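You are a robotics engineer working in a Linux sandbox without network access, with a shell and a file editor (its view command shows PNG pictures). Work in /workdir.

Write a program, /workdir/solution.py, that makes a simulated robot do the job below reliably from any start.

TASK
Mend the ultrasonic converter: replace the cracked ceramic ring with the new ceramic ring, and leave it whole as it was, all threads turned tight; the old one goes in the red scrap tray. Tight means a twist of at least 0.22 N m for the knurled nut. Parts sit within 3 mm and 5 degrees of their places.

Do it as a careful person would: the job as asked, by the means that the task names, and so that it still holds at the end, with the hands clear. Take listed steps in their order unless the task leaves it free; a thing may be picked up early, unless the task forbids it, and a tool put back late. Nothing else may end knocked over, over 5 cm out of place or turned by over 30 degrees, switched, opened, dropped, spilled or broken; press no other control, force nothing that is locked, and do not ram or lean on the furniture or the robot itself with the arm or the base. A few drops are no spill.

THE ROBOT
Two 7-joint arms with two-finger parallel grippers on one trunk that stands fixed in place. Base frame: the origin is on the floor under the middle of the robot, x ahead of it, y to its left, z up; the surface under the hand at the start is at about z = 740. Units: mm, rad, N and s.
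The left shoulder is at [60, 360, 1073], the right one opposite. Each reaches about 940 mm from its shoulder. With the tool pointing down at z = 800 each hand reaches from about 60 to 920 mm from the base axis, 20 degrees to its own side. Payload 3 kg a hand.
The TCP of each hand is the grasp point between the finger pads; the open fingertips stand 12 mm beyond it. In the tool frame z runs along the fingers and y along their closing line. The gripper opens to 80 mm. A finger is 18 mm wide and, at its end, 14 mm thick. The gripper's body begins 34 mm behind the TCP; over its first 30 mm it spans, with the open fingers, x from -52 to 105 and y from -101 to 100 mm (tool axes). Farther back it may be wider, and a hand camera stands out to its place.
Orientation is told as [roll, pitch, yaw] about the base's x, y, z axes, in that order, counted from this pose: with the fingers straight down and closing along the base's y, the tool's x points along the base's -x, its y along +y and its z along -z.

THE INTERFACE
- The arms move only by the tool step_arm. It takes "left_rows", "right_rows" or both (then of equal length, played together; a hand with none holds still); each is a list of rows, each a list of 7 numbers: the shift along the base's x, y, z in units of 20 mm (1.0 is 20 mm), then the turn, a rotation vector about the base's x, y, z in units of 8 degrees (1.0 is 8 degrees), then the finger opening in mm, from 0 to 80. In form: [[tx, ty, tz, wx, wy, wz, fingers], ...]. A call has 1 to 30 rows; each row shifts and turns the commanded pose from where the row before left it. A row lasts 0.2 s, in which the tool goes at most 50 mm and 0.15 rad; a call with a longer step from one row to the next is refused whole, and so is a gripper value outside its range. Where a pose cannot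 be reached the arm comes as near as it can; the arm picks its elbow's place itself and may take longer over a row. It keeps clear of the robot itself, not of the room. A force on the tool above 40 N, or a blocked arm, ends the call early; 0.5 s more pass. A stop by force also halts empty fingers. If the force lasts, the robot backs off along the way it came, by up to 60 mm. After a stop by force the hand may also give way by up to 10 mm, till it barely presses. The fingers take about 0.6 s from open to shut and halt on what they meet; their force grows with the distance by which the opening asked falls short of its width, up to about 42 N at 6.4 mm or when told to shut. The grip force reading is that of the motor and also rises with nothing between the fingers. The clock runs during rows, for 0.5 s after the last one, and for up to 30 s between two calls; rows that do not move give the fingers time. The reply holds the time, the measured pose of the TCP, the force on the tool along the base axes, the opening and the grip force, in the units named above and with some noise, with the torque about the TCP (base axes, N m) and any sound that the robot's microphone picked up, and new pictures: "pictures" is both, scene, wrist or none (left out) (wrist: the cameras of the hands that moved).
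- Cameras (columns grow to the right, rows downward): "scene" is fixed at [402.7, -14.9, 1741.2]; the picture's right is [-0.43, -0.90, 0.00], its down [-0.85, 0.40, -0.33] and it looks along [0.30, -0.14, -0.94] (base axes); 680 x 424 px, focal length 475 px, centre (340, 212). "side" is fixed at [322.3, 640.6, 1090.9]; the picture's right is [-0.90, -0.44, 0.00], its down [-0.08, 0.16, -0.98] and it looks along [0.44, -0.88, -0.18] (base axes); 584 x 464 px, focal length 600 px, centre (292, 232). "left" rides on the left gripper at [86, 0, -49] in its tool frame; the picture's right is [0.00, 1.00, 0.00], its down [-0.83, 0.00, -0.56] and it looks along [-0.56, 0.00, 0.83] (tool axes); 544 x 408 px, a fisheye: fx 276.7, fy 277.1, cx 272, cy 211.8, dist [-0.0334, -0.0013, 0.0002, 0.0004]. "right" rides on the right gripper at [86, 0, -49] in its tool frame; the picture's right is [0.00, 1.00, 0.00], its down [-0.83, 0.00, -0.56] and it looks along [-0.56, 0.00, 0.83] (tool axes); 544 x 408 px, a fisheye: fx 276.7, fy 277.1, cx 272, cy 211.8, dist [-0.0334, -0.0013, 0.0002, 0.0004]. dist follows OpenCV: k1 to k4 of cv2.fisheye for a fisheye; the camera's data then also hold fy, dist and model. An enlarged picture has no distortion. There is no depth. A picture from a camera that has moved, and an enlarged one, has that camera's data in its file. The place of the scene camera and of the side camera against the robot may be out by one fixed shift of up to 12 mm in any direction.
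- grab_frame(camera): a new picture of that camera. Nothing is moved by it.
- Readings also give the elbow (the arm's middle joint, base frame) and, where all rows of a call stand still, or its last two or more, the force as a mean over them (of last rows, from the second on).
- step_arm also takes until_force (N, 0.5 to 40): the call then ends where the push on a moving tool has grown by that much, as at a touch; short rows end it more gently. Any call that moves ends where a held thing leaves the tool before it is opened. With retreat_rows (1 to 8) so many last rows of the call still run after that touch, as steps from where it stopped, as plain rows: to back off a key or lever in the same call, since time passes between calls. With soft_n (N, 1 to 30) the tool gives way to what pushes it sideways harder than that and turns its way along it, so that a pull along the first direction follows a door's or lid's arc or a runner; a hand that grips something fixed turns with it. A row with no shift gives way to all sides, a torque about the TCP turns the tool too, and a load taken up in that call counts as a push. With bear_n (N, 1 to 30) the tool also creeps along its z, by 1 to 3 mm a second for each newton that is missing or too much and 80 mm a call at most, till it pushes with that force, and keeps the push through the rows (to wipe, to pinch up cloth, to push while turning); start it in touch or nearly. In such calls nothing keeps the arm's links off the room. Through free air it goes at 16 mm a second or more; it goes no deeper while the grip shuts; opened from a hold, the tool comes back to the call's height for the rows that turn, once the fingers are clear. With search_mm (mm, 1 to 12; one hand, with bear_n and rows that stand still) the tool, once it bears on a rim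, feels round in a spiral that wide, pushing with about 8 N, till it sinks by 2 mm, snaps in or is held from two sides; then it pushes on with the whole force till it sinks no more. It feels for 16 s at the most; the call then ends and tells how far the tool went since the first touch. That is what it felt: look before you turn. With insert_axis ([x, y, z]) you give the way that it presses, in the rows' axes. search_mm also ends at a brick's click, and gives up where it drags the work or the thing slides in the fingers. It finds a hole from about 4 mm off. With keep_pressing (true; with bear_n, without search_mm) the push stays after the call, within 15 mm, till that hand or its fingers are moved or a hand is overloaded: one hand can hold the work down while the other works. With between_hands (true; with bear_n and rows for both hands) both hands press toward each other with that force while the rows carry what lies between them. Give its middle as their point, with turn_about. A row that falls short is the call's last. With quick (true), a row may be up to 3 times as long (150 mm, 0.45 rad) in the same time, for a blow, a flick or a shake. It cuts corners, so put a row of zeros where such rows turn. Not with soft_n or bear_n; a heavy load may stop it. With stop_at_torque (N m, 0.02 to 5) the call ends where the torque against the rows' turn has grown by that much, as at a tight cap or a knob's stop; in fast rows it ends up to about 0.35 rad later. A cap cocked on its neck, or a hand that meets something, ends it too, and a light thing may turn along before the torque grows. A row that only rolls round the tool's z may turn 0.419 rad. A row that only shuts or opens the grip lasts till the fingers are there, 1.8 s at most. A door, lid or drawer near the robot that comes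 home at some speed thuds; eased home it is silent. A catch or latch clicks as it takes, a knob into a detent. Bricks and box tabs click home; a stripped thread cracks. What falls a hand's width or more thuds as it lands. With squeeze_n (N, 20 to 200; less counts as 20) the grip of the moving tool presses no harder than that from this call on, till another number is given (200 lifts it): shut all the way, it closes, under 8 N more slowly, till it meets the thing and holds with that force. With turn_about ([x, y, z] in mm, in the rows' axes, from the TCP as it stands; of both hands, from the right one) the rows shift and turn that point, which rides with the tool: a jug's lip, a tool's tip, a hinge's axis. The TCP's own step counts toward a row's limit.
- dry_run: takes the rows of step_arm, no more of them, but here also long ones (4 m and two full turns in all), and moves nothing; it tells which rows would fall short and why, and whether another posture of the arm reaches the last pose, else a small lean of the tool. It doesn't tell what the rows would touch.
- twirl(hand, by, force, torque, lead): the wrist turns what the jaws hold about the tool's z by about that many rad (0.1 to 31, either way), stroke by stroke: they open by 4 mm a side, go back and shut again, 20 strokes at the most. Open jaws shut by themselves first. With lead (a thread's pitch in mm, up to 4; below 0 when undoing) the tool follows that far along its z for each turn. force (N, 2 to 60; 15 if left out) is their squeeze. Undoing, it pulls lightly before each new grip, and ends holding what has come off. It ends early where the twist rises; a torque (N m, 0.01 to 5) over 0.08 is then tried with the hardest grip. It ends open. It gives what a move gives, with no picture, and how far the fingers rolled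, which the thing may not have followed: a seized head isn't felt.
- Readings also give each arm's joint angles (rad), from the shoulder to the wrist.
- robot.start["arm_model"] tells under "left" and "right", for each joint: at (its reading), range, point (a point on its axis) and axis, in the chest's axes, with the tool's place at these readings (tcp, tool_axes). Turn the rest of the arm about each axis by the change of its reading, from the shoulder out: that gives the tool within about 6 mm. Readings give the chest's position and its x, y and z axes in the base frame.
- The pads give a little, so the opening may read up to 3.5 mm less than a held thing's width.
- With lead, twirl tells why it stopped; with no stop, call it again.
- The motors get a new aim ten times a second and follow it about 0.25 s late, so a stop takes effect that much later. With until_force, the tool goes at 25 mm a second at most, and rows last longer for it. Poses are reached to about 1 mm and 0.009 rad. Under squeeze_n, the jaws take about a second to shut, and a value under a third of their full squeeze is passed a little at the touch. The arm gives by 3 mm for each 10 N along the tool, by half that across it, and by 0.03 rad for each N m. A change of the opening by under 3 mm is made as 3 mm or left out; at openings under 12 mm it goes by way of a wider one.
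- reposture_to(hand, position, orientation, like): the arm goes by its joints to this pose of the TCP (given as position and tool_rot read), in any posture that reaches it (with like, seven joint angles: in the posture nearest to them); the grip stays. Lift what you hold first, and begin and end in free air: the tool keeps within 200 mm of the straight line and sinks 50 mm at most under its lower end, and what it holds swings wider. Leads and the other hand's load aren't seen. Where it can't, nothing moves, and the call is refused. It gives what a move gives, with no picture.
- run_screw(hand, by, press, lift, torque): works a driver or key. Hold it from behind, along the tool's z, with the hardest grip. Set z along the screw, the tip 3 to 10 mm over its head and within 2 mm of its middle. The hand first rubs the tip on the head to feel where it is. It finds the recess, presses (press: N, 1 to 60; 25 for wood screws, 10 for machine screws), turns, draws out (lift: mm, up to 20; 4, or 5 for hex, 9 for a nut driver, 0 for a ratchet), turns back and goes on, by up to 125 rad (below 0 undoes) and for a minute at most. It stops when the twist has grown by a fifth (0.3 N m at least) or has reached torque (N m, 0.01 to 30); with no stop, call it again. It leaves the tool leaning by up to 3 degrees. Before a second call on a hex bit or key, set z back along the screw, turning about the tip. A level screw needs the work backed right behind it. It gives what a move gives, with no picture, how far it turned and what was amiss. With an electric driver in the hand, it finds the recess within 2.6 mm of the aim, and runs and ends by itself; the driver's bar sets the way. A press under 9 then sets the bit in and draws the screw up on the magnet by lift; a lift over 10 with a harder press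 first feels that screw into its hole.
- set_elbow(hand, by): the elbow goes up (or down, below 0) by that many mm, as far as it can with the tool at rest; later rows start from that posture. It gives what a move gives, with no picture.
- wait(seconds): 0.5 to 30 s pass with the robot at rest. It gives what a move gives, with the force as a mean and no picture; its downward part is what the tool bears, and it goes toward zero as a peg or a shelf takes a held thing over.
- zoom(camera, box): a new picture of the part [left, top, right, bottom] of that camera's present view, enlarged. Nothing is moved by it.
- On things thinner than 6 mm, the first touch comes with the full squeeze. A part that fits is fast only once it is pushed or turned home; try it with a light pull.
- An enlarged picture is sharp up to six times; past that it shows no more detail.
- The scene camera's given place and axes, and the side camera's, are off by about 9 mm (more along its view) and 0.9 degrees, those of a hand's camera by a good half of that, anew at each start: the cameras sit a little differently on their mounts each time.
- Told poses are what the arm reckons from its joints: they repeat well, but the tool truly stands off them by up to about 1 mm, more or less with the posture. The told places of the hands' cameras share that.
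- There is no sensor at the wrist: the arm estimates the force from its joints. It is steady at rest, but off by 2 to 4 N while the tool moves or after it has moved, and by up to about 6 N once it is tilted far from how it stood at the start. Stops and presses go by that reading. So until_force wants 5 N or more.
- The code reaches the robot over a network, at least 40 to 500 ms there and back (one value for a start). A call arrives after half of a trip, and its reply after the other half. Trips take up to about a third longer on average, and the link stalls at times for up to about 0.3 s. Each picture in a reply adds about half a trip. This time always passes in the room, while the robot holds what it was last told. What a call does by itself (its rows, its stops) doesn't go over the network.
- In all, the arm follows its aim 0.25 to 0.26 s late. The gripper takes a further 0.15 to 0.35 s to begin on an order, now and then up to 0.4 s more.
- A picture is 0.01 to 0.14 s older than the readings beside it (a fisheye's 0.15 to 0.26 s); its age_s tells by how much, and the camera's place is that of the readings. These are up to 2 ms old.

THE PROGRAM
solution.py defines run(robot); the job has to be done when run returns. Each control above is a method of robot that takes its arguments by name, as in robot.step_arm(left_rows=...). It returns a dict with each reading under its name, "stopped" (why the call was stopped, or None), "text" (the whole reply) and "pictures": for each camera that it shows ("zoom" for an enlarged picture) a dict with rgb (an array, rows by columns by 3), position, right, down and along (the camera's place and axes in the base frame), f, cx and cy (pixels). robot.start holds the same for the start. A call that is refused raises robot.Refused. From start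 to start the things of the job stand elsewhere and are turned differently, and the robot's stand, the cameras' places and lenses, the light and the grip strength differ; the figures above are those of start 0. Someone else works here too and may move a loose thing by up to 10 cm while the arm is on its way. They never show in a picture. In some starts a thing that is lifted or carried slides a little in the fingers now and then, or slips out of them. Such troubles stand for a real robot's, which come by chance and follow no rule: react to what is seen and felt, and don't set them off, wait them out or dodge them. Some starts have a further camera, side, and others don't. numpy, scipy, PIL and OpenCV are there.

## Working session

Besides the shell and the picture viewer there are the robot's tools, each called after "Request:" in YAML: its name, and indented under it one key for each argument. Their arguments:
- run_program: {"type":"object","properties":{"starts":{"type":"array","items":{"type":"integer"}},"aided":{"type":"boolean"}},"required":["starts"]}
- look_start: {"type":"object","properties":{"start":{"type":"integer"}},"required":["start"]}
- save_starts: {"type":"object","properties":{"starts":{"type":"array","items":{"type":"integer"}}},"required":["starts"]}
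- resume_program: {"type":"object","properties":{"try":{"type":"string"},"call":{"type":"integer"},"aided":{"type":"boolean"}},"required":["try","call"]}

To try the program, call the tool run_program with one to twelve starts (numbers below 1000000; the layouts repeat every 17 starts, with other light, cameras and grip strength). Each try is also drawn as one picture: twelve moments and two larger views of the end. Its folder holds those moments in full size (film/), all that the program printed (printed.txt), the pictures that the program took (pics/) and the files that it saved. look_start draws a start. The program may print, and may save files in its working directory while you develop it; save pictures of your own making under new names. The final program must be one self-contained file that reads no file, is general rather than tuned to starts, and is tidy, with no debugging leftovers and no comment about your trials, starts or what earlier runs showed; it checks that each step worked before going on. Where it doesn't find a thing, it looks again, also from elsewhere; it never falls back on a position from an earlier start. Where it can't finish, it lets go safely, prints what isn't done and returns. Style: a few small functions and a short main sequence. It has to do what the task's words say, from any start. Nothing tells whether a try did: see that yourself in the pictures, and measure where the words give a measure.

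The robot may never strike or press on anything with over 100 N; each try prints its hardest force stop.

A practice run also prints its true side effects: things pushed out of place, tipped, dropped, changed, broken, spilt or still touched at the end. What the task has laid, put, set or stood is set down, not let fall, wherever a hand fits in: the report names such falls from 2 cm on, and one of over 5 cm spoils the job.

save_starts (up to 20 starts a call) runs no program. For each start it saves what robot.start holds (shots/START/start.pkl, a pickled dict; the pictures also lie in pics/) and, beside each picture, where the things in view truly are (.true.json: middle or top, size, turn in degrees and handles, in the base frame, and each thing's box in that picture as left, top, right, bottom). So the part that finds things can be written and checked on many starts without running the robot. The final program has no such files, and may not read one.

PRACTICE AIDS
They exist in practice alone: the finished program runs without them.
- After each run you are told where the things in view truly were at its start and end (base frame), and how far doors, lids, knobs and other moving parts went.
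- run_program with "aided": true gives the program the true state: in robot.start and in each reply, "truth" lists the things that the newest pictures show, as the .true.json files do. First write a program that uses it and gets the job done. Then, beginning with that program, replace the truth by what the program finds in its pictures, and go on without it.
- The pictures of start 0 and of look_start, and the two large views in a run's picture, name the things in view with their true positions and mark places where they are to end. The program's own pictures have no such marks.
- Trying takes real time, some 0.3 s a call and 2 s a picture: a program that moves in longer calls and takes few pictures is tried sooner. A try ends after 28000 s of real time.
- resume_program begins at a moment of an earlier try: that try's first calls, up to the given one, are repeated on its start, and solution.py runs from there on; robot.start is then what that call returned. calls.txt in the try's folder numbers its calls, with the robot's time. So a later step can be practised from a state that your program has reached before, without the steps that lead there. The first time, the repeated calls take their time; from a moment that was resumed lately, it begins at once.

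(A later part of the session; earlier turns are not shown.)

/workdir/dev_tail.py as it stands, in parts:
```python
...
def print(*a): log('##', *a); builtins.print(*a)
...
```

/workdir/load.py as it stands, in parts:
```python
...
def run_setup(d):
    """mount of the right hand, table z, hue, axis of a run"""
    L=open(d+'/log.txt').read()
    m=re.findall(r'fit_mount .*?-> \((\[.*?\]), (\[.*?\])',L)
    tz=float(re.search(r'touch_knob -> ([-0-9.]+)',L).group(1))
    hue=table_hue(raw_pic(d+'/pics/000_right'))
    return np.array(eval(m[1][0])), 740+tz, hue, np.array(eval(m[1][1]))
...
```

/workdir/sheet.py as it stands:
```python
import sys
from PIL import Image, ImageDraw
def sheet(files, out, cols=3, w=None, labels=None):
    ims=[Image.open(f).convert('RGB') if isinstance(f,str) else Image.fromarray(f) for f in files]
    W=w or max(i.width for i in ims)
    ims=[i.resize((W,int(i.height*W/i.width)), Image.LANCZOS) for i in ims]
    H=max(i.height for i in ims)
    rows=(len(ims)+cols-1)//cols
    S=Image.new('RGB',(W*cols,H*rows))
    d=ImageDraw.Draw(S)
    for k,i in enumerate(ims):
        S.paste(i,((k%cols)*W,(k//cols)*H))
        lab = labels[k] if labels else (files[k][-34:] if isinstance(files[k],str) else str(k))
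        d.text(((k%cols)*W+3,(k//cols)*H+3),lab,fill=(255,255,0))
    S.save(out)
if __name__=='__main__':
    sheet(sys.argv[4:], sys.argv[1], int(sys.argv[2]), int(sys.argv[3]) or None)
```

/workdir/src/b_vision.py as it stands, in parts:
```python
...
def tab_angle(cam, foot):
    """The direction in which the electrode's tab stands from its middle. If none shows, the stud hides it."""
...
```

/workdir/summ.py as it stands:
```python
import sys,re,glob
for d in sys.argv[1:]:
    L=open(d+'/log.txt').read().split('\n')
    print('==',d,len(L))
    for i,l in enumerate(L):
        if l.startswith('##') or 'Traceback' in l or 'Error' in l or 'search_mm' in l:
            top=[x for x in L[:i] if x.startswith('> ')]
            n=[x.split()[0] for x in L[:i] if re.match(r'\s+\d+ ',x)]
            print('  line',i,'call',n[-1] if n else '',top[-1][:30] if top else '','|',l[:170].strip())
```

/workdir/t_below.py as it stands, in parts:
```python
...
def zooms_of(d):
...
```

Request:
run_program:
  starts: [124,125,126,127,128,129,130,131,132,133,134,135]

```text
start 124: the program ran to its end; ended at 1148 s after 479 calls; force stops 0; side effects: none; picture: runs/041_start124/film.png
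truly, at the start (base frame, mm): ceramic ring middle [741.0, 93.0, 744.0], turned -89.0 degrees; converter cover middle [770.0, -60.0, 859.0], turned -90.0 degrees; red scrap tray top [710.0, -250.0, 744.0], turned -90.0 degrees; scrap tray middle [710.0, -250.0, 755.0], turned -90.0 degrees; leaflet middle [952.0, -142.0, 873.0], turned -84.0 degrees
truly, at the end (base frame, mm): ceramic ring middle [771.0, -60.0, 832.0], turned -98.0 degrees; converter cover middle [770.0, -60.0, 859.0], turned -90.0 degrees; cracked ceramic ring middle [709.0, -251.0, 748.0], turned -90.0 degrees; red scrap tray top [710.0, -250.0, 744.0], turned -90.0 degrees; scrap tray middle [710.0, -250.0, 755.0], turned -90.0 degrees
Setback: the new ring is no longer where it was
The converter is mended.

start 125: the program ran to its end; ended at 1078 s after 464 calls; force stops 0; side effects: none; picture: runs/041_start125/film.png
truly, at the start (base frame, mm): ceramic ring middle [696.0, 144.0, 744.0], turned -123.0 degrees; converter cover middle [770.0, -60.0, 859.0], turned -90.0 degrees; red scrap tray top [640.0, -3.0, 744.0], turned 30.0 degrees; scrap tray middle [640.0, -3.0, 755.0], turned 30.0 degrees
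truly, at the end (base frame, mm): ceramic ring middle [770.0, -60.0, 832.0], turned -122.0 degrees; converter cover middle [770.0, -60.0, 859.0], turned -90.0 degrees; cracked ceramic ring middle [641.0, -5.0, 748.0], turned -121.0 degrees; red scrap tray top [640.0, -3.0, 744.0], turned 30.0 degrees
The converter is mended.

start 126: the program ran to its end; ended at 1140 s after 494 calls; force stops 0; side effects: none; picture: runs/041_start126/film.png
truly, at the start (base frame, mm): ceramic ring middle [776.0, 212.0, 744.0], turned 102.0 degrees; converter cover middle [770.0, -10.0, 859.0], turned -90.0 degrees; red scrap tray top [710.0, -200.0, 744.0], turned -90.0 degrees; scrap tray middle [710.0, -200.0, 755.0], turned -90.0 degrees
truly, at the end (base frame, mm): ceramic ring middle [771.0, -10.0, 832.0], turned 104.0 degrees; converter cover middle [770.0, -10.0, 859.0], turned -89.0 degrees; cracked ceramic ring middle [708.0, -201.0, 748.0], turned -87.0 degrees; red scrap tray top [710.0, -200.0, 744.0], turned -90.0 degrees; scrap tray middle [710.0, -200.0, 755.0], turned -90.0 degrees
Setback: the cover slipped from the fingers
Setback: the electrode came up with the upper ring
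The converter is mended.

start 127: the program ran to its end; ended at 1067 s after 480 calls; force stops 0; side effects: none; picture: runs/041_start127/film.png
truly, at the start (base frame, mm): ceramic ring middle [766.0, 77.0, 744.0], turned 59.0 degrees; converter cover middle [770.0, -60.0, 859.0], turned -90.0 degrees; red scrap tray top [710.0, -250.0, 744.0], turned -90.0 degrees; scrap tray middle [710.0, -250.0, 755.0], turned -90.0 degrees
truly, at the end (base frame, mm): ceramic ring middle [770.0, -59.0, 832.0], turned 135.0 degrees; converter cover middle [770.0, -60.0, 859.0], turned -87.0 degrees; cracked ceramic ring middle [708.0, -250.0, 748.0], turned -90.0 degrees; red scrap tray top [710.0, -250.0, 744.0], turned -90.0 degrees; scrap tray middle [710.0, -250.0, 755.0], turned -90.0 degrees
Setback: the cover slipped from the fingers
The converter is mended.

start 128: the program ran to its end; ended at 1165 s after 463 calls; force stops 0; side effects: none; picture: runs/041_start128/film.png
truly, at the start (base frame, mm): ceramic ring middle [651.0, 210.0, 744.0], turned -149.0 degrees; converter cover middle [770.0, -10.0, 859.0], turned -90.0 degrees; red scrap tray top [710.0, -200.0, 744.0], turned -90.0 degrees; scrap tray middle [710.0, -200.0, 755.0], turned -90.0 degrees
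truly, at the end (base frame, mm): ceramic ring middle [771.0, -10.0, 832.0], turned -168.0 degrees; converter cover middle [770.0, -10.0, 859.0], turned -90.0 degrees; cracked ceramic ring middle [709.0, -200.0, 748.0], turned -89.0 degrees; red scrap tray top [710.0, -200.0, 744.0], turned -90.0 degrees; scrap tray middle [710.0, -200.0, 755.0], turned -90.0 degrees
The converter is mended.

start 129: the program ran to its end; ended at 1076 s after 463 calls; force stops 0; side effects: none; picture: runs/041_start129/film.png
truly, at the start (base frame, mm): ceramic ring middle [743.0, 110.0, 744.0], turned -167.0 degrees; converter cover middle [770.0, -10.0, 859.0], turned -90.0 degrees; red scrap tray top [710.0, -200.0, 744.0], turned -90.0 degrees; scrap tray middle [710.0, -200.0, 755.0], turned -90.0 degrees
truly, at the end (base frame, mm): ceramic ring middle [769.0, -10.0, 832.0], turned -57.0 degrees; converter cover middle [770.0, -10.0, 859.0], turned -90.0 degrees; cracked ceramic ring middle [709.0, -200.0, 748.0], turned -91.0 degrees; red scrap tray top [710.0, -200.0, 744.0], turned -90.0 degrees
The converter is mended.

start 130: the program ran to its end; ended at 1171 s after 479 calls; force stops 0; side effects: none; picture: runs/041_start130/film.png
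truly, at the start (base frame, mm): ceramic ring middle [772.0, 114.0, 744.0], turned -171.0 degrees; converter cover middle [770.0, -60.0, 859.0], turned -90.0 degrees; red scrap tray top [710.0, -250.0, 744.0], turned -90.0 degrees
truly, at the end (base frame, mm): ceramic ring middle [771.0, -61.0, 832.0], turned -110.0 degrees; converter cover middle [770.0, -60.0, 859.0], turned -90.0 degrees; cracked ceramic ring middle [709.0, -249.0, 748.0], turned -90.0 degrees; red scrap tray top [710.0, -250.0, 744.0], turned -90.0 degrees; scrap tray middle [710.0, -250.0, 755.0], turned -90.0 degrees
Setback: the nut slipped from the fingers
The converter is mended.

start 131: the program ran to its end; ended at 1155 s after 437 calls; force stops 0; side effects: none; picture: runs/041_start131/film.png
truly, at the start (base frame, mm): ceramic ring middle [664.0, -63.0, 744.0], turned -67.0 degrees; converter cover middle [770.0, -60.0, 859.0], turned -90.0 degrees; red scrap tray top [710.0, -250.0, 744.0], turned -90.0 degrees; scrap tray middle [710.0, -250.0, 755.0], turned -90.0 degrees
truly, at the end (base frame, mm): ceramic ring middle [771.0, -60.0, 832.0], turned -68.0 degrees; converter cover middle [770.0, -60.0, 859.0], turned -90.0 degrees; cracked ceramic ring middle [708.0, -249.0, 748.0], turned -92.0 degrees; red scrap tray top [710.0, -250.0, 744.0], turned -90.0 degrees; scrap tray middle [710.0, -250.0, 755.0], turned -90.0 degrees
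The converter is mended.

start 132: the program ran to its end; ended at 1159 s after 437 calls; force stops 0; side effects: none; picture: runs/041_start132/film.png
truly, at the start (base frame, mm): ceramic ring middle [672.0, 85.0, 744.0], turned 81.0 degrees; converter cover middle [770.0, -60.0, 859.0], turned -90.0 degrees; red scrap tray top [710.0, -250.0, 744.0], turned -90.0 degrees; scrap tray middle [710.0, -250.0, 755.0], turned -90.0 degrees
truly, at the end (base frame, mm): ceramic ring middle [771.0, -60.0, 832.0], turned 91.0 degrees; converter cover middle [770.0, -60.0, 859.0], turned -90.0 degrees; cracked ceramic ring middle [709.0, -251.0, 748.0], turned -86.0 degrees; red scrap tray top [710.0, -250.0, 744.0], turned -90.0 degrees; scrap tray middle [710.0, -250.0, 755.0], turned -90.0 degrees
The converter is mended.

start 133: the program ran to its end; ended at 1058 s after 493 calls; force stops 0; side effects: none; picture: runs/041_start133/film.png
truly, at the start (base frame, mm): ceramic ring middle [645.0, 116.0, 744.0], turned -77.0 degrees; converter cover middle [770.0, -60.0, 859.0], turned -90.0 degrees; red scrap tray top [710.0, -250.0, 744.0], turned -90.0 degrees; scrap tray middle [710.0, -250.0, 755.0], turned -90.0 degrees
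truly, at the end (base frame, mm): ceramic ring middle [770.0, -60.0, 832.0], turned -77.0 degrees; converter cover middle [770.0, -60.0, 859.0], turned -89.0 degrees; cracked ceramic ring middle [709.0, -251.0, 748.0], turned -87.0 degrees; red scrap tray top [710.0, -250.0, 744.0], turned -90.0 degrees; scrap tray middle [710.0, -250.0, 755.0], turned -90.0 degrees
Setback: the nut slipped from the fingers
Setback: the electrode slipped from the fingers
Setback: the back block slipped from the fingers
Setback: the nut slipped from the fingers
The converter is mended.

start 134: the program ran to its end; ended at 1211 s after 437 calls; force stops 0; side effects: none; picture: runs/041_start134/film.png
truly, at the start (base frame, mm): ceramic ring middle [692.0, 71.0, 744.0], turned -107.0 degrees; converter cover middle [770.0, -60.0, 859.0], turned -90.0 degrees; red scrap tray top [710.0, -250.0, 744.0], turned -90.0 degrees; scrap tray middle [710.0, -250.0, 755.0], turned -90.0 degrees
truly, at the end (base frame, mm): ceramic ring middle [770.0, -60.0, 832.0], turned -77.0 degrees; converter cover middle [770.0, -60.0, 859.0], turned -90.0 degrees; cracked ceramic ring middle [709.0, -249.0, 748.0], turned -91.0 degrees; red scrap tray top [710.0, -250.0, 744.0], turned -90.0 degrees; scrap tray middle [710.0, -250.0, 755.0], turned -90.0 degrees
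The converter is mended.

start 135: the program ran to its end; ended at 976 s after 438 calls; force stops 0; side effects: none; picture: runs/041_start135/film.png
truly, at the start (base frame, mm): ceramic ring middle [721.0, 54.0, 744.0], turned 140.0 degrees; converter cover middle [770.0, -60.0, 859.0], turned -90.0 degrees; red scrap tray top [710.0, -250.0, 744.0], turned -90.0 degrees
truly, at the end (base frame, mm): ceramic ring middle [771.0, -59.0, 832.0], turned -159.0 degrees; converter cover middle [770.0, -60.0, 859.0], turned -89.0 degrees; cracked ceramic ring middle [708.0, -250.0, 748.0], turned -91.0 degrees; red scrap tray top [710.0, -250.0, 744.0], turned -90.0 degrees; scrap tray middle [710.0, -250.0, 755.0], turned -90.0 degrees
The converter is mended.
```

```bash
cd /workdir && python3 summ.py runs/041_start133 runs/041_start126 runs/041_start127 runs/041_start130; for d in runs/04[01]_*; do echo -n "$d "; awk '/^> install/{p=$3$4} /^== confirm|^=== confirm/{ if(p!="") {sub(/.*\(\., /,""); printf "%s%s ", p, $0} }' $d/log.txt | sed 's/) //g; s/, /,/g'; grep "^== tab_angle" $d/log.txt | sed 's/.*-> //; s/ .*//' | tr '\n' ' '; echo; done | cut -c1-330
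```

```text
== runs/041_start133 871
  line 179 call 118 > put_aside nut | ## Setback: the nut slipped from the fingers
  line 493 call 285 > install electrode | ## Setback: the electrode slipped from the fingers
  line 637 call 360 > install back block | ## Setback: the back block slipped from the fingers
  line 723 call 405 > install nut | ## Setback: the nut slipped from the fingers
  line 866 call 491 > install cover | ## The converter is mended.
== runs/041_start126 842
  line 166 call 108 > put_aside cover | ## Setback: the cover slipped from the fingers
  line 335 call 210 > put_aside upper ring | ## Setback: the electrode came up with the upper ring
  line 837 call 492 > install cover | ## The converter is mended.
== runs/041_start127 819
  line 163 call 106 > put_aside cover | ## Setback: the cover slipped from the fingers
  line 508 call 305 > install new ring | 306 t=645 r step_ 5x->0 {'bear_n': 8, 'search_mm': 4} p=[767.6, -59.3, 106.2] r=[-0.1, -0.5, -0.2] F=[1.9, -0.6, 1.2] w=36.0/36.8 stopped in row 5 (right hand): it
  line 814 call 478 > install cover | ## The converter is mended.
== runs/041_start130 819
  line 219 call 143 > put_aside nut | ## Setback: the nut slipped from the fingers
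  line 814 call 477 > install cover | ## The converter is mended.
runs/040_start112 newring[769.0,-9.4,88.0] electrode[770.1,-9.0,96.0] upperring[770.4,-9.5,98.0] backblock[770.1,-9.7,106.0] nut[769.7,-9.8,133.0] nut[769.7,-9.7,124.0] cover[769.9,-9.9,73.0] 3.14 3.12 
runs/040_start113 newring[770.0,-58.6,87.0] electrode[770.8,-58.2,95.0] upperring[771.0,-58.6,97.0] backblock[770.9,-58.5,105.0] nut[770.6,-58.9,132.0] nut[769.8,-59.0,124.0] cover[769.1,-58.5,74.0] 3.14 3.16 
runs/040_start114 newring[769.7,-59.6,88.0] electrode[769.8,-59.5,96.0] upperring[769.4,-60.1,98.0] backblock[768.5,-59.9,106.0] nut[769.3,-59.7,133.0] nut[769.1,-59.7,124.0] cover[768.3,-59.5,74.0] 3.13 3.11 
runs/040_start115 newring[768.7,-59.3,89.0] electrode[769.7,-59.0,96.0] upperring[768.3,-59.0,98.0] backblock[768.9,-59.4,106.0] nut[768.8,-59.7,133.0] nut[767.7,-59.5,125.0] cover[767.7,-59.3,74.0] 3.14 3.14 
runs/040_start116 newring[770.8,-60.3,88.0] electrode[769.9,-61.4,96.0] upperring[770.6,-61.1,99.0] backblock[771.1,-60.4,106.0] nut[770.2,-61.3,133.0] nut[769.7,-61.0,125.0] cover[769.9,-61.5,74.0] 3.12 3.12 
runs/040_start117 newring[770.0,-61.4,88.0] electrode[770.0,-60.7,96.0] upperring[771.3,-61.3,98.0] backblock[771.4,-61.3,105.0] nut[770.6,-61.0,133.0] nut[770.3,-60.9,124.0] cover[769.6,-60.9,74.0] 3.14 3.15 
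runs/040_start118 newring[769.0,-58.8,88.0] electrode[769.6,-58.9,96.0] upperring[769.0,-59.4,98.0] backblock[770.5,-59.0,105.0] nut[770.1,-58.9,132.0] nut[769.3,-58.9,124.0] cover[769.1,-58.7,73.0] 3.14 3.15 
runs/040_start119 newring[770.3,-60.1,88.0] electrode[770.4,-59.3,96.0] upperring[770.7,-59.2,97.0] backblock[770.7,-59.4,105.0] nut[770.6,-59.3,132.0] nut[770.0,-59.5,124.0] cover[769.7,-59.4,73.0] 3.15 3.14 
runs/040_start120 newring[771.5,-60.5,88.0] electrode[771.6,-60.6,96.0] upperring[770.9,-60.9,98.0] backblock[771.0,-60.9,106.0] nut[772.1,-61.5,132.0] nut[771.4,-61.3,124.0] cover[770.7,-61.3,74.0] 3.15 3.12 
runs/040_start121 newring[769.3,-59.5,88.0] electrode[770.1,-59.7,95.0] upperring[769.5,-59.4,97.0] backblock[768.9,-59.4,105.0] nut[769.6,-59.9,132.0] nut[769.3,-59.6,123.0] cover[767.6,-59.3,74.0] 3.15 3.14 
runs/040_start122 newring[771.3,-10.1,88.0] electrode[771.3,-11.0,96.0] upperring[771.7,-10.2,98.0] backblock[771.9,-10.3,106.0] nut[771.2,-10.5,133.0] nut[771.1,-10.6,124.0] cover[769.8,-10.2,74.0] 3.13 3.12 
runs/040_start123 newring[770.3,-159.6,88.0] electrode[770.4,-159.4,95.0] upperring[769.7,-159.4,97.0] backblock[768.8,-160.1,106.0] nut[770.1,-159.7,132.0] nut[769.0,-159.5,124.0] cover[769.1,-159.8,73.0] 3.14 3.14 
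runs/041_start124 newring[771.0,-60.8,87.0] electrode[771.2,-61.2,95.0] upperring[770.8,-60.7,97.0] backblock[770.5,-61.3,105.0] nut[770.0,-61.5,133.0] nut[770.2,-61.1,124.0] cover[770.6,-61.4,73.0] 3.14 3.13 
runs/041_start125 newring[770.5,-61.6,88.0] electrode[771.4,-61.4,95.0] upperring[771.0,-61.4,98.0] backblock[771.1,-61.6,106.0] nut[770.2,-61.5,133.0] nut[770.2,-61.6,124.0] cover[770.6,-61.3,73.0] 3.14 3.13 
runs/041_start126 newring[771.4,-9.8,88.0] electrode[772.2,-9.9,95.0] upperring[771.0,-10.0,98.0] backblock[771.4,-10.1,106.0] nut[771.1,-10.2,133.0] nut[770.8,-10.1,124.0] cover[770.0,-9.7,74.0] 3.14 3.14 
runs/041_start127 newring[769.3,-59.4,88.0] electrode[769.5,-60.7,97.0] upperring[769.6,-60.1,97.0] backblock[769.8,-59.8,106.0] nut[769.1,-60.3,133.0] nut[768.8,-60.2,124.0] cover[768.2,-60.2,74.0] 3.13 3.13 
runs/041_start128 newring[769.3,-8.8,87.0] electrode[769.9,-8.6,95.0] upperring[769.7,-9.0,97.0] backblock[769.7,-8.8,104.0] nut[769.3,-9.0,132.0] nut[769.2,-9.0,123.0] cover[768.7,-8.3,73.0] 3.17 3.18 
runs/041_start129 newring[768.6,-9.7,88.0] electrode[769.2,-9.4,96.0] upperring[770.1,-9.4,97.0] backblock[770.8,-9.4,105.0] nut[770.2,-10.0,132.0] nut[769.1,-9.8,124.0] cover[769.2,-9.5,73.0] 3.14 3.14 
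runs/041_start130 newring[770.6,-59.8,88.0] electrode[770.2,-59.2,96.0] upperring[770.0,-59.7,98.0] backblock[771.1,-59.8,105.0] nut[769.7,-59.4,133.0] nut[769.9,-59.6,124.0] cover[768.6,-59.3,74.0] 3.13 3.14 
runs/041_start131 newring[771.2,-59.1,88.0] electrode[770.4,-59.9,96.0] upperring[770.1,-60.1,98.0] backblock[769.5,-59.3,106.0] nut[770.1,-59.3,133.0] nut[770.1,-59.2,124.0] cover[769.0,-59.4,74.0] 3.13 3.12 
runs/041_start132 newring[771.2,-60.3,88.0] electrode[771.9,-60.2,95.0] upperring[771.1,-60.2,98.0] backblock[771.6,-60.2,105.0] nut[770.7,-60.4,133.0] nut[770.2,-60.8,125.0] cover[770.0,-60.6,74.0] 3.14 3.12 
runs/041_start133 newring[768.6,-60.3,88.0] electrode[769.0,-59.9,96.0] upperring[769.7,-59.7,97.0] backblock[768.1,-60.3,106.0] nut[769.4,-60.4,132.0] nut[768.2,-60.4,124.0] cover[767.4,-60.4,74.0] 3.14 3.13 
runs/041_start134 newring[770.5,-58.9,88.0] electrode[770.6,-58.7,96.0] upperring[770.9,-59.9,98.0] backblock[771.8,-59.9,105.0] nut[770.5,-59.7,133.0] nut[770.4,-59.5,124.0] cover[769.8,-59.7,74.0] 3.14 3.14 
runs/041_start135 newring[769.3,-59.0,88.0] electrode[769.2,-59.1,96.0] upperring[769.6,-60.3,98.0] backblock[770.6,-60.1,105.0] nut[769.8,-59.8,132.0] nut[769.2,-59.9,124.0] cover[767.9,-59.8,74.0] 3.14 3.16 
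```

View /workdir/runs/041_start133/film.png

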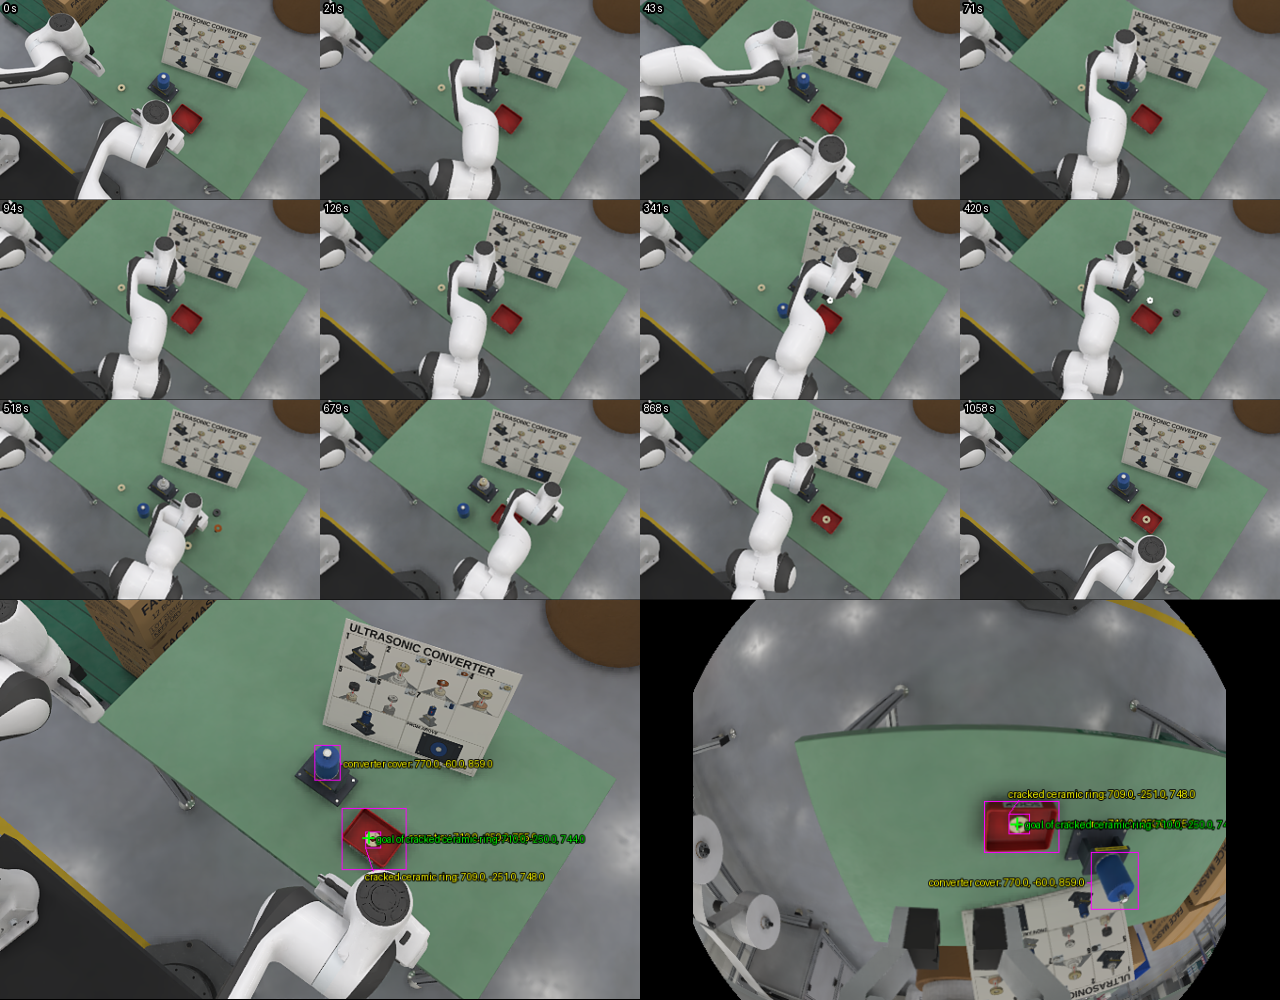

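```bash
cd /workdir && cat > t_final.py <<'EOF'
exec(open('t_below.py').read().split("if __name__")[0])
fs=[]
for d in sorted(glob.glob('runs/04[01]_*')):
    first=last=None
    for ctx,f,get,rims,score,foot in zooms_of(d):
        if ctx and ctx[0]=='put_aside nut' and ctx[-1].startswith('on_stud') and first is None: first=get()
        if ctx and ctx[0]=='install nut' and any(c.startswith('tighten') for c in ctx): last=get(); lf=f
    axis=run_setup(d)[3]
    print(d,*['%.1f'%np.degrees(tab_angle(c,np.array([*axis,96.]))) for c in (first,last)]); fs.append(lf)
os.system('python3 sheet.py v/a.png 6 250 '+' '.join(fs))
EOF
python3 t_final.py; for d in runs/027_start{28,35,36,37,38,39,40,50,51}; do grep "true" $d/log.txt | grep -o "electrode [^|]*" | sed -n '1p;$p' | tr '\n' ' '; echo; done
```

```text
runs/040_start112 179.8 177.2
runs/040_start113 179.8 179.0
runs/040_start114 179.5 176.5
runs/040_start115 180.2 179.0
runs/040_start116 179.2 179.0
runs/040_start117 180.0 180.0
runs/040_start118 180.0 179.0
runs/040_start119 180.2 180.2
runs/040_start120 180.0 176.5
runs/040_start121 180.2 180.0
runs/040_start122 179.5 177.8
runs/040_start123 179.8 179.5
runs/041_start124 180.0 177.5
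runs/041_start125 179.5 178.2
runs/041_start126 180.2 179.2
runs/041_start127 179.2 179.5
runs/041_start128 181.5 181.2
runs/041_start129 180.0 179.2
runs/041_start130 179.0 178.8
runs/041_start131 179.2 181.5
runs/041_start132 179.8 178.2
runs/041_start133 179.8 178.8
runs/041_start134 180.0 178.2
runs/041_start135 180.2 179.2
electrode 767,-60 z96 y180  electrode 768,-61 z96 y179  
electrode 767,-60 z96 y180  electrode 768,-60 z96 y173  
electrode 767,-60 z96 y180  electrode 767,-60 z80 y-178 TILT 180  
electrode 767,-10 z96 y180  electrode 767,-10 z96 y180  
electrode 767,-160 z96 y180  electrode 768,-159 z96 y-179  
electrode 767,-60 z96 y180  electrode 768,-59 z96 y179  
electrode 767,-60 z96 y180  electrode 768,-60 z96 y178  
electrode 767,-60 z96 y180  electrode 768,-60 z96 y179  
electrode 767,-60 z96 y180  electrode 768,-59 z96 y180  
```

View /workdir/v/a.png

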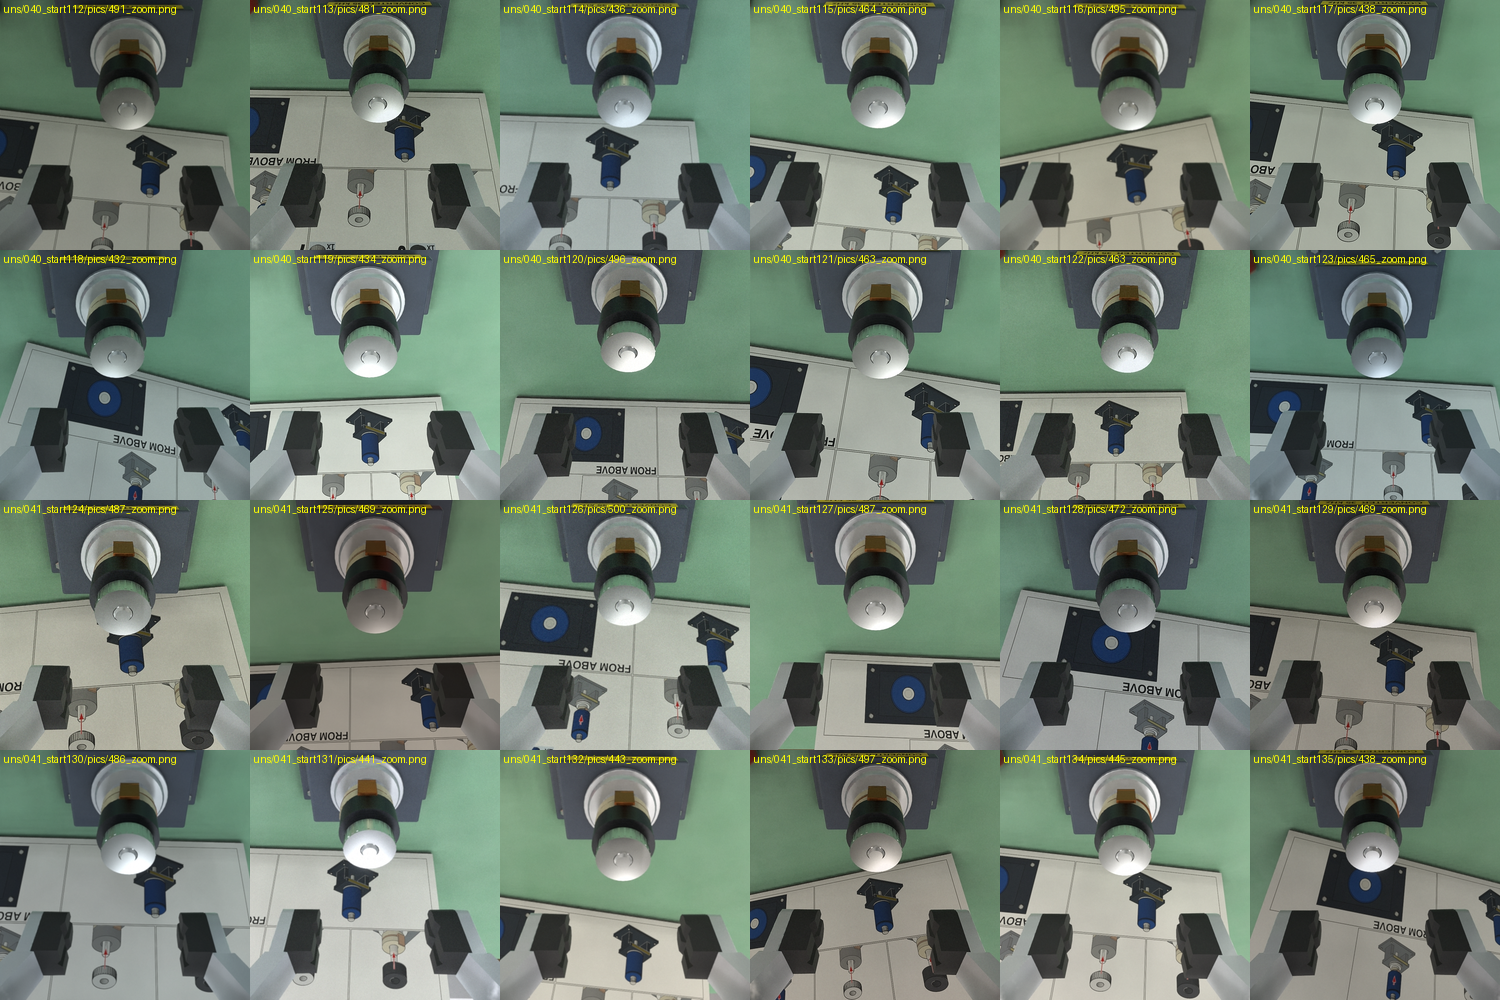

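```bash
cd /workdir && for d in runs/0[12][0-9]_start*; do [ -f $d/log.txt ] || continue; s=$(awk '/^> install electrode/{f=1} /^> install/{p=substr($3,1,3)} /^>> tighten/{p="TIGHT"} f&&/true/{ if (match($0,/electrode [^|]*/)) {e=substr($0,RSTART+10,RLENGTH-10); if (e~/z9[567]/) {split(e,a," "); k=p":"a[1]" "a[3]; if(k!=last) printf "%s | ",k; last=k}}}' $d/log.txt); [ -n "$s" ] && echo "${d:5} $s"; done | cut -c1-260
```

```text
023_start11 ele:768,-60 y-180 | upp:768,-60 y-180 | bac:768,-60 y-180 | nut:768,-60 y-180 | TIGHT:768,-60 y-180 | cov:768,-60 y-180 | 
023_start16 ele:768,-61 y180 | upp:768,-61 y180 | bac:768,-61 y180 | nut:768,-61 y180 | TIGHT:768,-61 y180 | cov:768,-61 y180 | 
023_start2 ele:768,-60 y-180 | upp:768,-60 y-180 | bac:768,-60 y-180 | nut:768,-60 y-180 | TIGHT:768,-60 y-180 | cov:768,-60 y-180 | 
023_start3 ele:767,-10 y-179 | upp:767,-10 y-179 | bac:767,-10 y-179 | nut:767,-10 y-179 | TIGHT:767,-10 y-179 | cov:767,-10 y-179 | 
023_start4 ele:768,-162 y-147 | ele:773,-160 y1 | upp:773,-160 y1 | bac:773,-160 y1 | nut:773,-160 y1 | TIGHT:773,-160 y1 | cov:773,-160 y1 | 
023_start6 ele:768,-60 y-180 | upp:768,-60 y-180 | bac:768,-60 y-180 | nut:768,-60 y-180 | TIGHT:768,-60 y-180 | cov:768,-60 y-180 | 
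023_start8 ele:773,-59 y4 | ele:768,-60 y177 | ele:773,-60 y-3 | upp:773,-60 y-3 | upp:773,-60 y-4 | bac:773,-60 y-4 | nut:773,-60 y-4 | TIGHT:773,-60 y-4 | cov:773,-60 y-4 | 
024_start18 ele:767,-60 y177 | upp:767,-60 y177 | upp:768,-60 y178 | bac:768,-60 y178 | nut:768,-60 y178 | TIGHT:768,-60 y178 | cov:768,-60 y178 | 
024_start19 ele:767,-59 y179 | upp:767,-59 y179 | bac:767,-59 y179 | nut:767,-59 y179 | TIGHT:767,-59 y178 | cov:767,-59 y178 | 
024_start20 ele:768,-10 y179 | upp:768,-10 y179 | bac:768,-10 y179 | nut:768,-10 y179 | TIGHT:768,-10 y179 | cov:768,-10 y179 | 
024_start21 ele:768,-159 y178 | upp:768,-159 y178 | upp:768,-160 y177 | bac:768,-160 y177 | nut:768,-160 y177 | TIGHT:768,-160 y177 | cov:768,-160 y177 | 
024_start22 ele:767,-60 y-178 | upp:767,-60 y-178 | upp:767,-59 y-179 | bac:767,-59 y-179 | nut:767,-59 y-179 | TIGHT:767,-59 y-179 | cov:767,-59 y-179 | 
024_start23 ele:768,-61 y178 | upp:768,-61 y178 | bac:768,-61 y178 | nut:768,-61 y178 | TIGHT:768,-61 y178 | cov:768,-61 y178 | 
024_start24 ele:768,-11 y177 | upp:768,-11 y177 | upp:768,-11 y178 | bac:768,-11 y178 | nut:768,-11 y178 | TIGHT:768,-11 y177 | cov:768,-11 y177 | 
024_start25 ele:768,-59 y180 | upp:768,-59 y180 | upp:768,-59 y179 | bac:768,-59 y179 | nut:768,-59 y179 | TIGHT:768,-59 y179 | cov:768,-59 y179 | 
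024_start26 ele:768,-10 y-179 | upp:768,-10 y-179 | upp:768,-10 y180 | bac:768,-10 y180 | bac:768,-10 y179 | nut:768,-10 y179 | TIGHT:768,-10 y179 | cov:768,-10 y179 | 
024_start31 ele:768,-60 y179 | upp:768,-60 y179 | bac:768,-60 y179 | nut:768,-60 y179 | TIGHT:768,-60 y179 | cov:768,-60 y179 | 
024_start32 ele:768,-60 y179 | upp:768,-60 y179 | bac:768,-60 y179 | nut:768,-60 y179 | TIGHT:768,-60 y179 | cov:768,-60 y179 | 
026_start20 ele:768,-11 y-179 | upp:768,-11 y-179 | upp:768,-10 y-179 | bac:768,-10 y-179 | nut:768,-10 y-179 | TIGHT:768,-10 y-179 | cov:768,-10 y-179 | 
027_start27 ele:767,-10 y179 | upp:767,-10 y179 | upp:768,-10 y180 | bac:768,-10 y180 | bac:768,-10 y-179 | nut:768,-10 y-179 | TIGHT:768,-10 y-179 | cov:768,-10 y-179 | 
027_start28 ele:768,-61 y178 | upp:768,-61 y178 | upp:768,-61 y179 | bac:768,-61 y179 | nut:768,-61 y179 | TIGHT:768,-61 y179 | cov:768,-61 y179 | 
027_start30 ele:767,-60 y180 | upp:767,-60 y180 | upp:767,-60 y179 | bac:767,-60 y179 | nut:767,-60 y179 | TIGHT:767,-60 y179 | cov:767,-60 y179 | 
027_start35 ele:768,-60 y180 | upp:768,-60 y180 | bac:768,-60 y180 | bac:768,-60 y173 | nut:768,-60 y173 | TIGHT:768,-60 y173 | cov:768,-60 y173 | 
027_start37 ele:767,-10 y179 | upp:767,-10 y179 | upp:767,-10 y180 | bac:767,-10 y180 | nut:767,-10 y180 | 
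027_start38 ele:768,-159 y-179 | upp:768,-159 y-179 | bac:768,-159 y-179 | nut:768,-159 y-179 | TIGHT:768,-159 y-179 | cov:768,-159 y-179 | 
027_start39 ele:768,-60 y180 | upp:768,-60 y180 | upp:768,-60 y179 | bac:768,-60 y179 | bac:768,-59 y179 | nut:768,-59 y179 | TIGHT:768,-59 y179 | cov:768,-59 y179 | 
027_start40 ele:768,-60 y-180 | upp:768,-60 y-180 | upp:768,-60 y180 | bac:768,-60 y180 | bac:768,-60 y178 | nut:768,-60 y178 | TIGHT:768,-60 y178 | cov:768,-60 y178 | 
027_start50 ele:768,-60 y179 | upp:768,-60 y179 | bac:768,-60 y179 | nut:768,-60 y179 | TIGHT:768,-60 y179 | cov:768,-60 y179 | 
027_start51 ele:768,-60 y179 | upp:768,-60 y179 | upp:768,-59 y-180 | bac:768,-59 y-180 | bac:768,-59 y180 | nut:768,-59 y180 | TIGHT:768,-59 y180 | cov:768,-59 y180 | 
```

```bash
cd /workdir && awk '/^> install back/{f=1} /^> install nut/{f=0} f' runs/027_start35/log.txt | grep -v "zoom$" | tail -32 | cut -c1-260; awk '/^> install back/{f=1} /^> install nut/{f=0} f' runs/027_start40/log.txt | grep -v "zoom$" | tail -18 | cut -c1-260
```

```text
       386 t=787 r step_ 28x->54 {'until_force': 8} p=[611.0, 170.3, 53.5] r=[0.1, -0.1, 0.1] F=[0.8, -1.1, -0.5] w=53.8/0.0   
       387 t=788 r step_ 1x->54 {'pictures': 'wrist'} p=[611.1, 170.3, 53.7] r=[0.1, -0.1, 0.1] F=[0.8, -1.1, -0.6] w=53.8/0.0   
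           true ring 770,-60 z88 y175 | block 610,171 z0 y-90 | cover 611,-60 z0 y-90 | tray 710,-250 z0 y-90
=== fit_foot ((18, (19, 7.5))) [611.0, 171.7] -> (0.94, [610.7, 171.9, 0.0]) 0.1s
>>> reach_for back block Grasp(right [610.7, 171.9, 0.0] [610.7, 171.9, 17.0] [0.0, 0.0, 0.0])
       389 t=789 r step_ 1x->54  p=[610.0, 171.1, 52.5] r=[0.1, -0.1, 0.1] F=[0.7, -0.7, -1.5] w=53.8/0.1   
       390 t=790 r step_ 2x->54 {'until_force': 8} p=[610.6, 171.0, 42.7] r=[0.1, -0.1, 0.1] F=[-0.9, -0.9, -1.7] w=53.8/0.0   
       391 t=791 r step_ 4x->54 {'until_force': 8} p=[611.0, 170.8, 27.8] r=[0.0, 0.2, -0.2] F=[-0.3, 1.1, -1.0] w=53.8/0.0   
       392 t=793 r step_ 5x->54 {'until_force': 5} p=[610.7, 170.6, 17.3] r=[0.0, 0.2, -0.2] F=[0.4, -0.3, -0.3] w=53.8/0.0   
       393 t=794 r step_ 1x->0  p=[610.7, 170.6, 17.3] r=[0.0, 0.2, -0.2] F=[-0.1, -0.6, -0.1] w=37.5/44.1   
       394 t=795 r step_ 2x->0  p=[610.5, 170.4, 31.7] r=[-0.1, 0.2, -0.2] F=[-0.3, -1.4, -3.1] w=37.5/44.2   
>> put_on back block
       395 t=797 r step_ 5x->0  p=[610.6, 170.7, 169.2] r=[-0.4, -0.2, -0.2] F=[-0.4, 0.7, -2.1] w=37.5/43.9   
       396 t=799 r step_ 9x->0  p=[770.0, -59.9, 169.9] r=[0.1, -0.1, 0.0] F=[-1.9, 0.0, -1.2] w=37.5/43.5   
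>>> measure_hold back block
       397 t=800 r step_ 1x->0 {'pictures': 'wrist'} p=[770.2, -60.0, 169.6] r=[0.0, -0.2, 0.0] F=[-2.3, -0.2, -1.7] w=37.5/44.1   
           true ring 770,-60 z88 y175 | electrode 768,-60 z96 y180 | ring 769,-60 z98 y-92 | block 770,-59 z152 y-90 | nut 610,-220 z0 y-92 | cover 611,-60 z0 y-90 | cracked 707,-250 z4 y-91 | tray 710,-250 z0 y-90
==== fit_foot ((18, (19, 7.5))) [770.3, -59.0] -> (0.83, [770.1, -58.8, 152.3]) 0.2s
       399 t=801 r step_ 1x->0  p=[770.7, -61.0, 169.2] r=[0.0, -0.2, 0.0] F=[-1.9, 0.2, -1.9] w=37.5/44.0   
       400 t=804 r step_ 8x->0 {'until_force': 8} p=[770.2, -60.9, 129.8] r=[0.0, -0.2, 0.0] F=[-2.3, -0.9, -0.7] w=37.5/43.7   
       401 t=805 r step_ 5x->0 {'until_force': 5} p=[770.6, -60.8, 123.7] r=[0.0, -0.2, 0.0] F=[-1.8, -0.1, 1.2] w=37.5/44.1 stopped in row 5 (right hand): the force on the tool changed by as much as was asked; the commanded pose now l  
       402 t=806 r step_ 3x->0 {'until_force': 7} p=[770.5, -61.0, 123.6] r=[0.0, -0.4, -0.1] F=[-3.3, -0.6, 6.7] w=37.5/44.1   
       403 t=808 r step_ 1x->48  p=[770.2, -61.2, 123.5] r=[0.0, -0.4, -0.1] F=[-1.6, 0.0, 0.6] w=47.5/0.1   
       404 t=810 r step_ 5x->48  p=[770.3, -60.6, 190.0] r=[-0.2, 0.0, -0.1] F=[0.6, 0.0, -2.1] w=47.5/0.0   
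>> confirm back block
>>> on_stud back block
       405 t=811 r step_ 1x->48  p=[769.6, -61.6, 190.5] r=[0.1, 0.2, 0.3] F=[0.0, 0.1, -0.5] w=47.5/0.2   
       406 t=812 r step_ 1x->48 {'pictures': 'wrist'} p=[769.5, -61.7, 189.7] r=[0.1, 0.2, 0.3] F=[-0.2, 0.1, -0.3] w=47.5/0.1   
           true ring 770,-60 z88 y176 | electrode 768,-60 z96 y173 | ring 770,-60 z98 y-94 | block 770,-61 z106 y-91 | nut 610,-220 z0 y-92 | cover 611,-60 z0 y-90 | cracked 707,-250 z4 y-91 | tray 710,-250 z0 y-90
==== fit_foot ((18, (19, 7.5))) [770.2, -59.7] -> (0.75, [770.7, -60.0, 106.0]) 0.5s
=== on_stud -> (., [770.7, -60.0, 106.0]) 
== confirm -> (., [770.7, -60.0, 106.0]) 
>>> measure_hold back block
       384 t=763 r step_ 1x->0 {'pictures': 'wrist'} p=[770.9, -60.0, 169.3] r=[0.2, 0.2, 0.0] F=[-0.7, 1.5, -1.7] w=37.5/49.4   
           true ring 770,-60 z88 y-122 | electrode 768,-60 z96 y180 | ring 770,-60 z98 y-91 | block 771,-60 z152 y-90 | nut 660,-118 z0 y85 | cover 770,-249 z0 y-90 | cracked 640,-3 z4 y-111 | tray 640,-3 z0 y30
==== fit_foot ((18, (19, 7.5))) [770.7, -59.1] -> (0.85, [771.8, -59.0, 151.5]) 0.2s
       386 t=764 r step_ 1x->0  p=[770.9, -59.9, 168.9] r=[-0.2, -0.1, 0.0] F=[1.6, 1.2, -2.2] w=37.5/49.0   
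       387 t=767 r step_ 9x->0 {'until_force': 8} p=[770.7, -60.4, 129.6] r=[-0.2, -0.1, 0.0] F=[1.9, 1.4, -1.5] w=37.5/49.1   
       388 t=768 r step_ 5x->0 {'until_force': 5} p=[771.1, -59.9, 122.8] r=[-0.1, -0.1, 0.0] F=[0.9, 1.5, 0.2] w=37.5/49.0 stopped in row 5 (right hand): the force on the tool changed by as much as was asked; the commanded pose now l  
       389 t=770 r step_ 3x->0 {'until_force': 7} p=[771.1, -59.9, 122.8] r=[0.0, -0.2, 0.0] F=[1.4, 2.1, 4.4] w=37.5/48.8   
       390 t=771 r step_ 1x->48  p=[771.0, -59.9, 122.7] r=[0.1, -0.2, 0.0] F=[1.2, 2.3, 1.1] w=47.7/0.1   
       391 t=773 r step_ 5x->48  p=[770.5, -60.2, 189.3] r=[0.1, -0.2, 0.0] F=[0.8, 0.8, -1.0] w=47.7/0.2   
>> confirm back block
>>> on_stud back block
       392 t=774 r step_ 1x->48  p=[770.6, -60.0, 189.8] r=[-0.3, 0.1, 0.0] F=[0.9, 1.3, -0.1] w=47.7/0.1   
       393 t=774 r step_ 1x->48 {'pictures': 'wrist'} p=[770.4, -59.9, 189.7] r=[-0.3, 0.2, 0.0] F=[0.1, 1.4, -0.1] w=47.7/0.1   
           true ring 770,-60 z88 y-122 | electrode 768,-60 z96 y178 | ring 771,-60 z98 y-92 | block 770,-60 z106 y-91 | nut 660,-118 z0 y85 | cover 770,-249 z0 y-90 | cracked 640,-3 z4 y-111 | tray 640,-3 z0 y30
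==== fit_foot ((18, (19, 7.5))) [770.1, -59.3] -> (0.76, [770.5, -59.0, 106.0]) 0.5s
=== on_stud -> (., [770.5, -59.0, 106.0]) 
== confirm -> (., [770.5, -59.0, 106.0]) 
```

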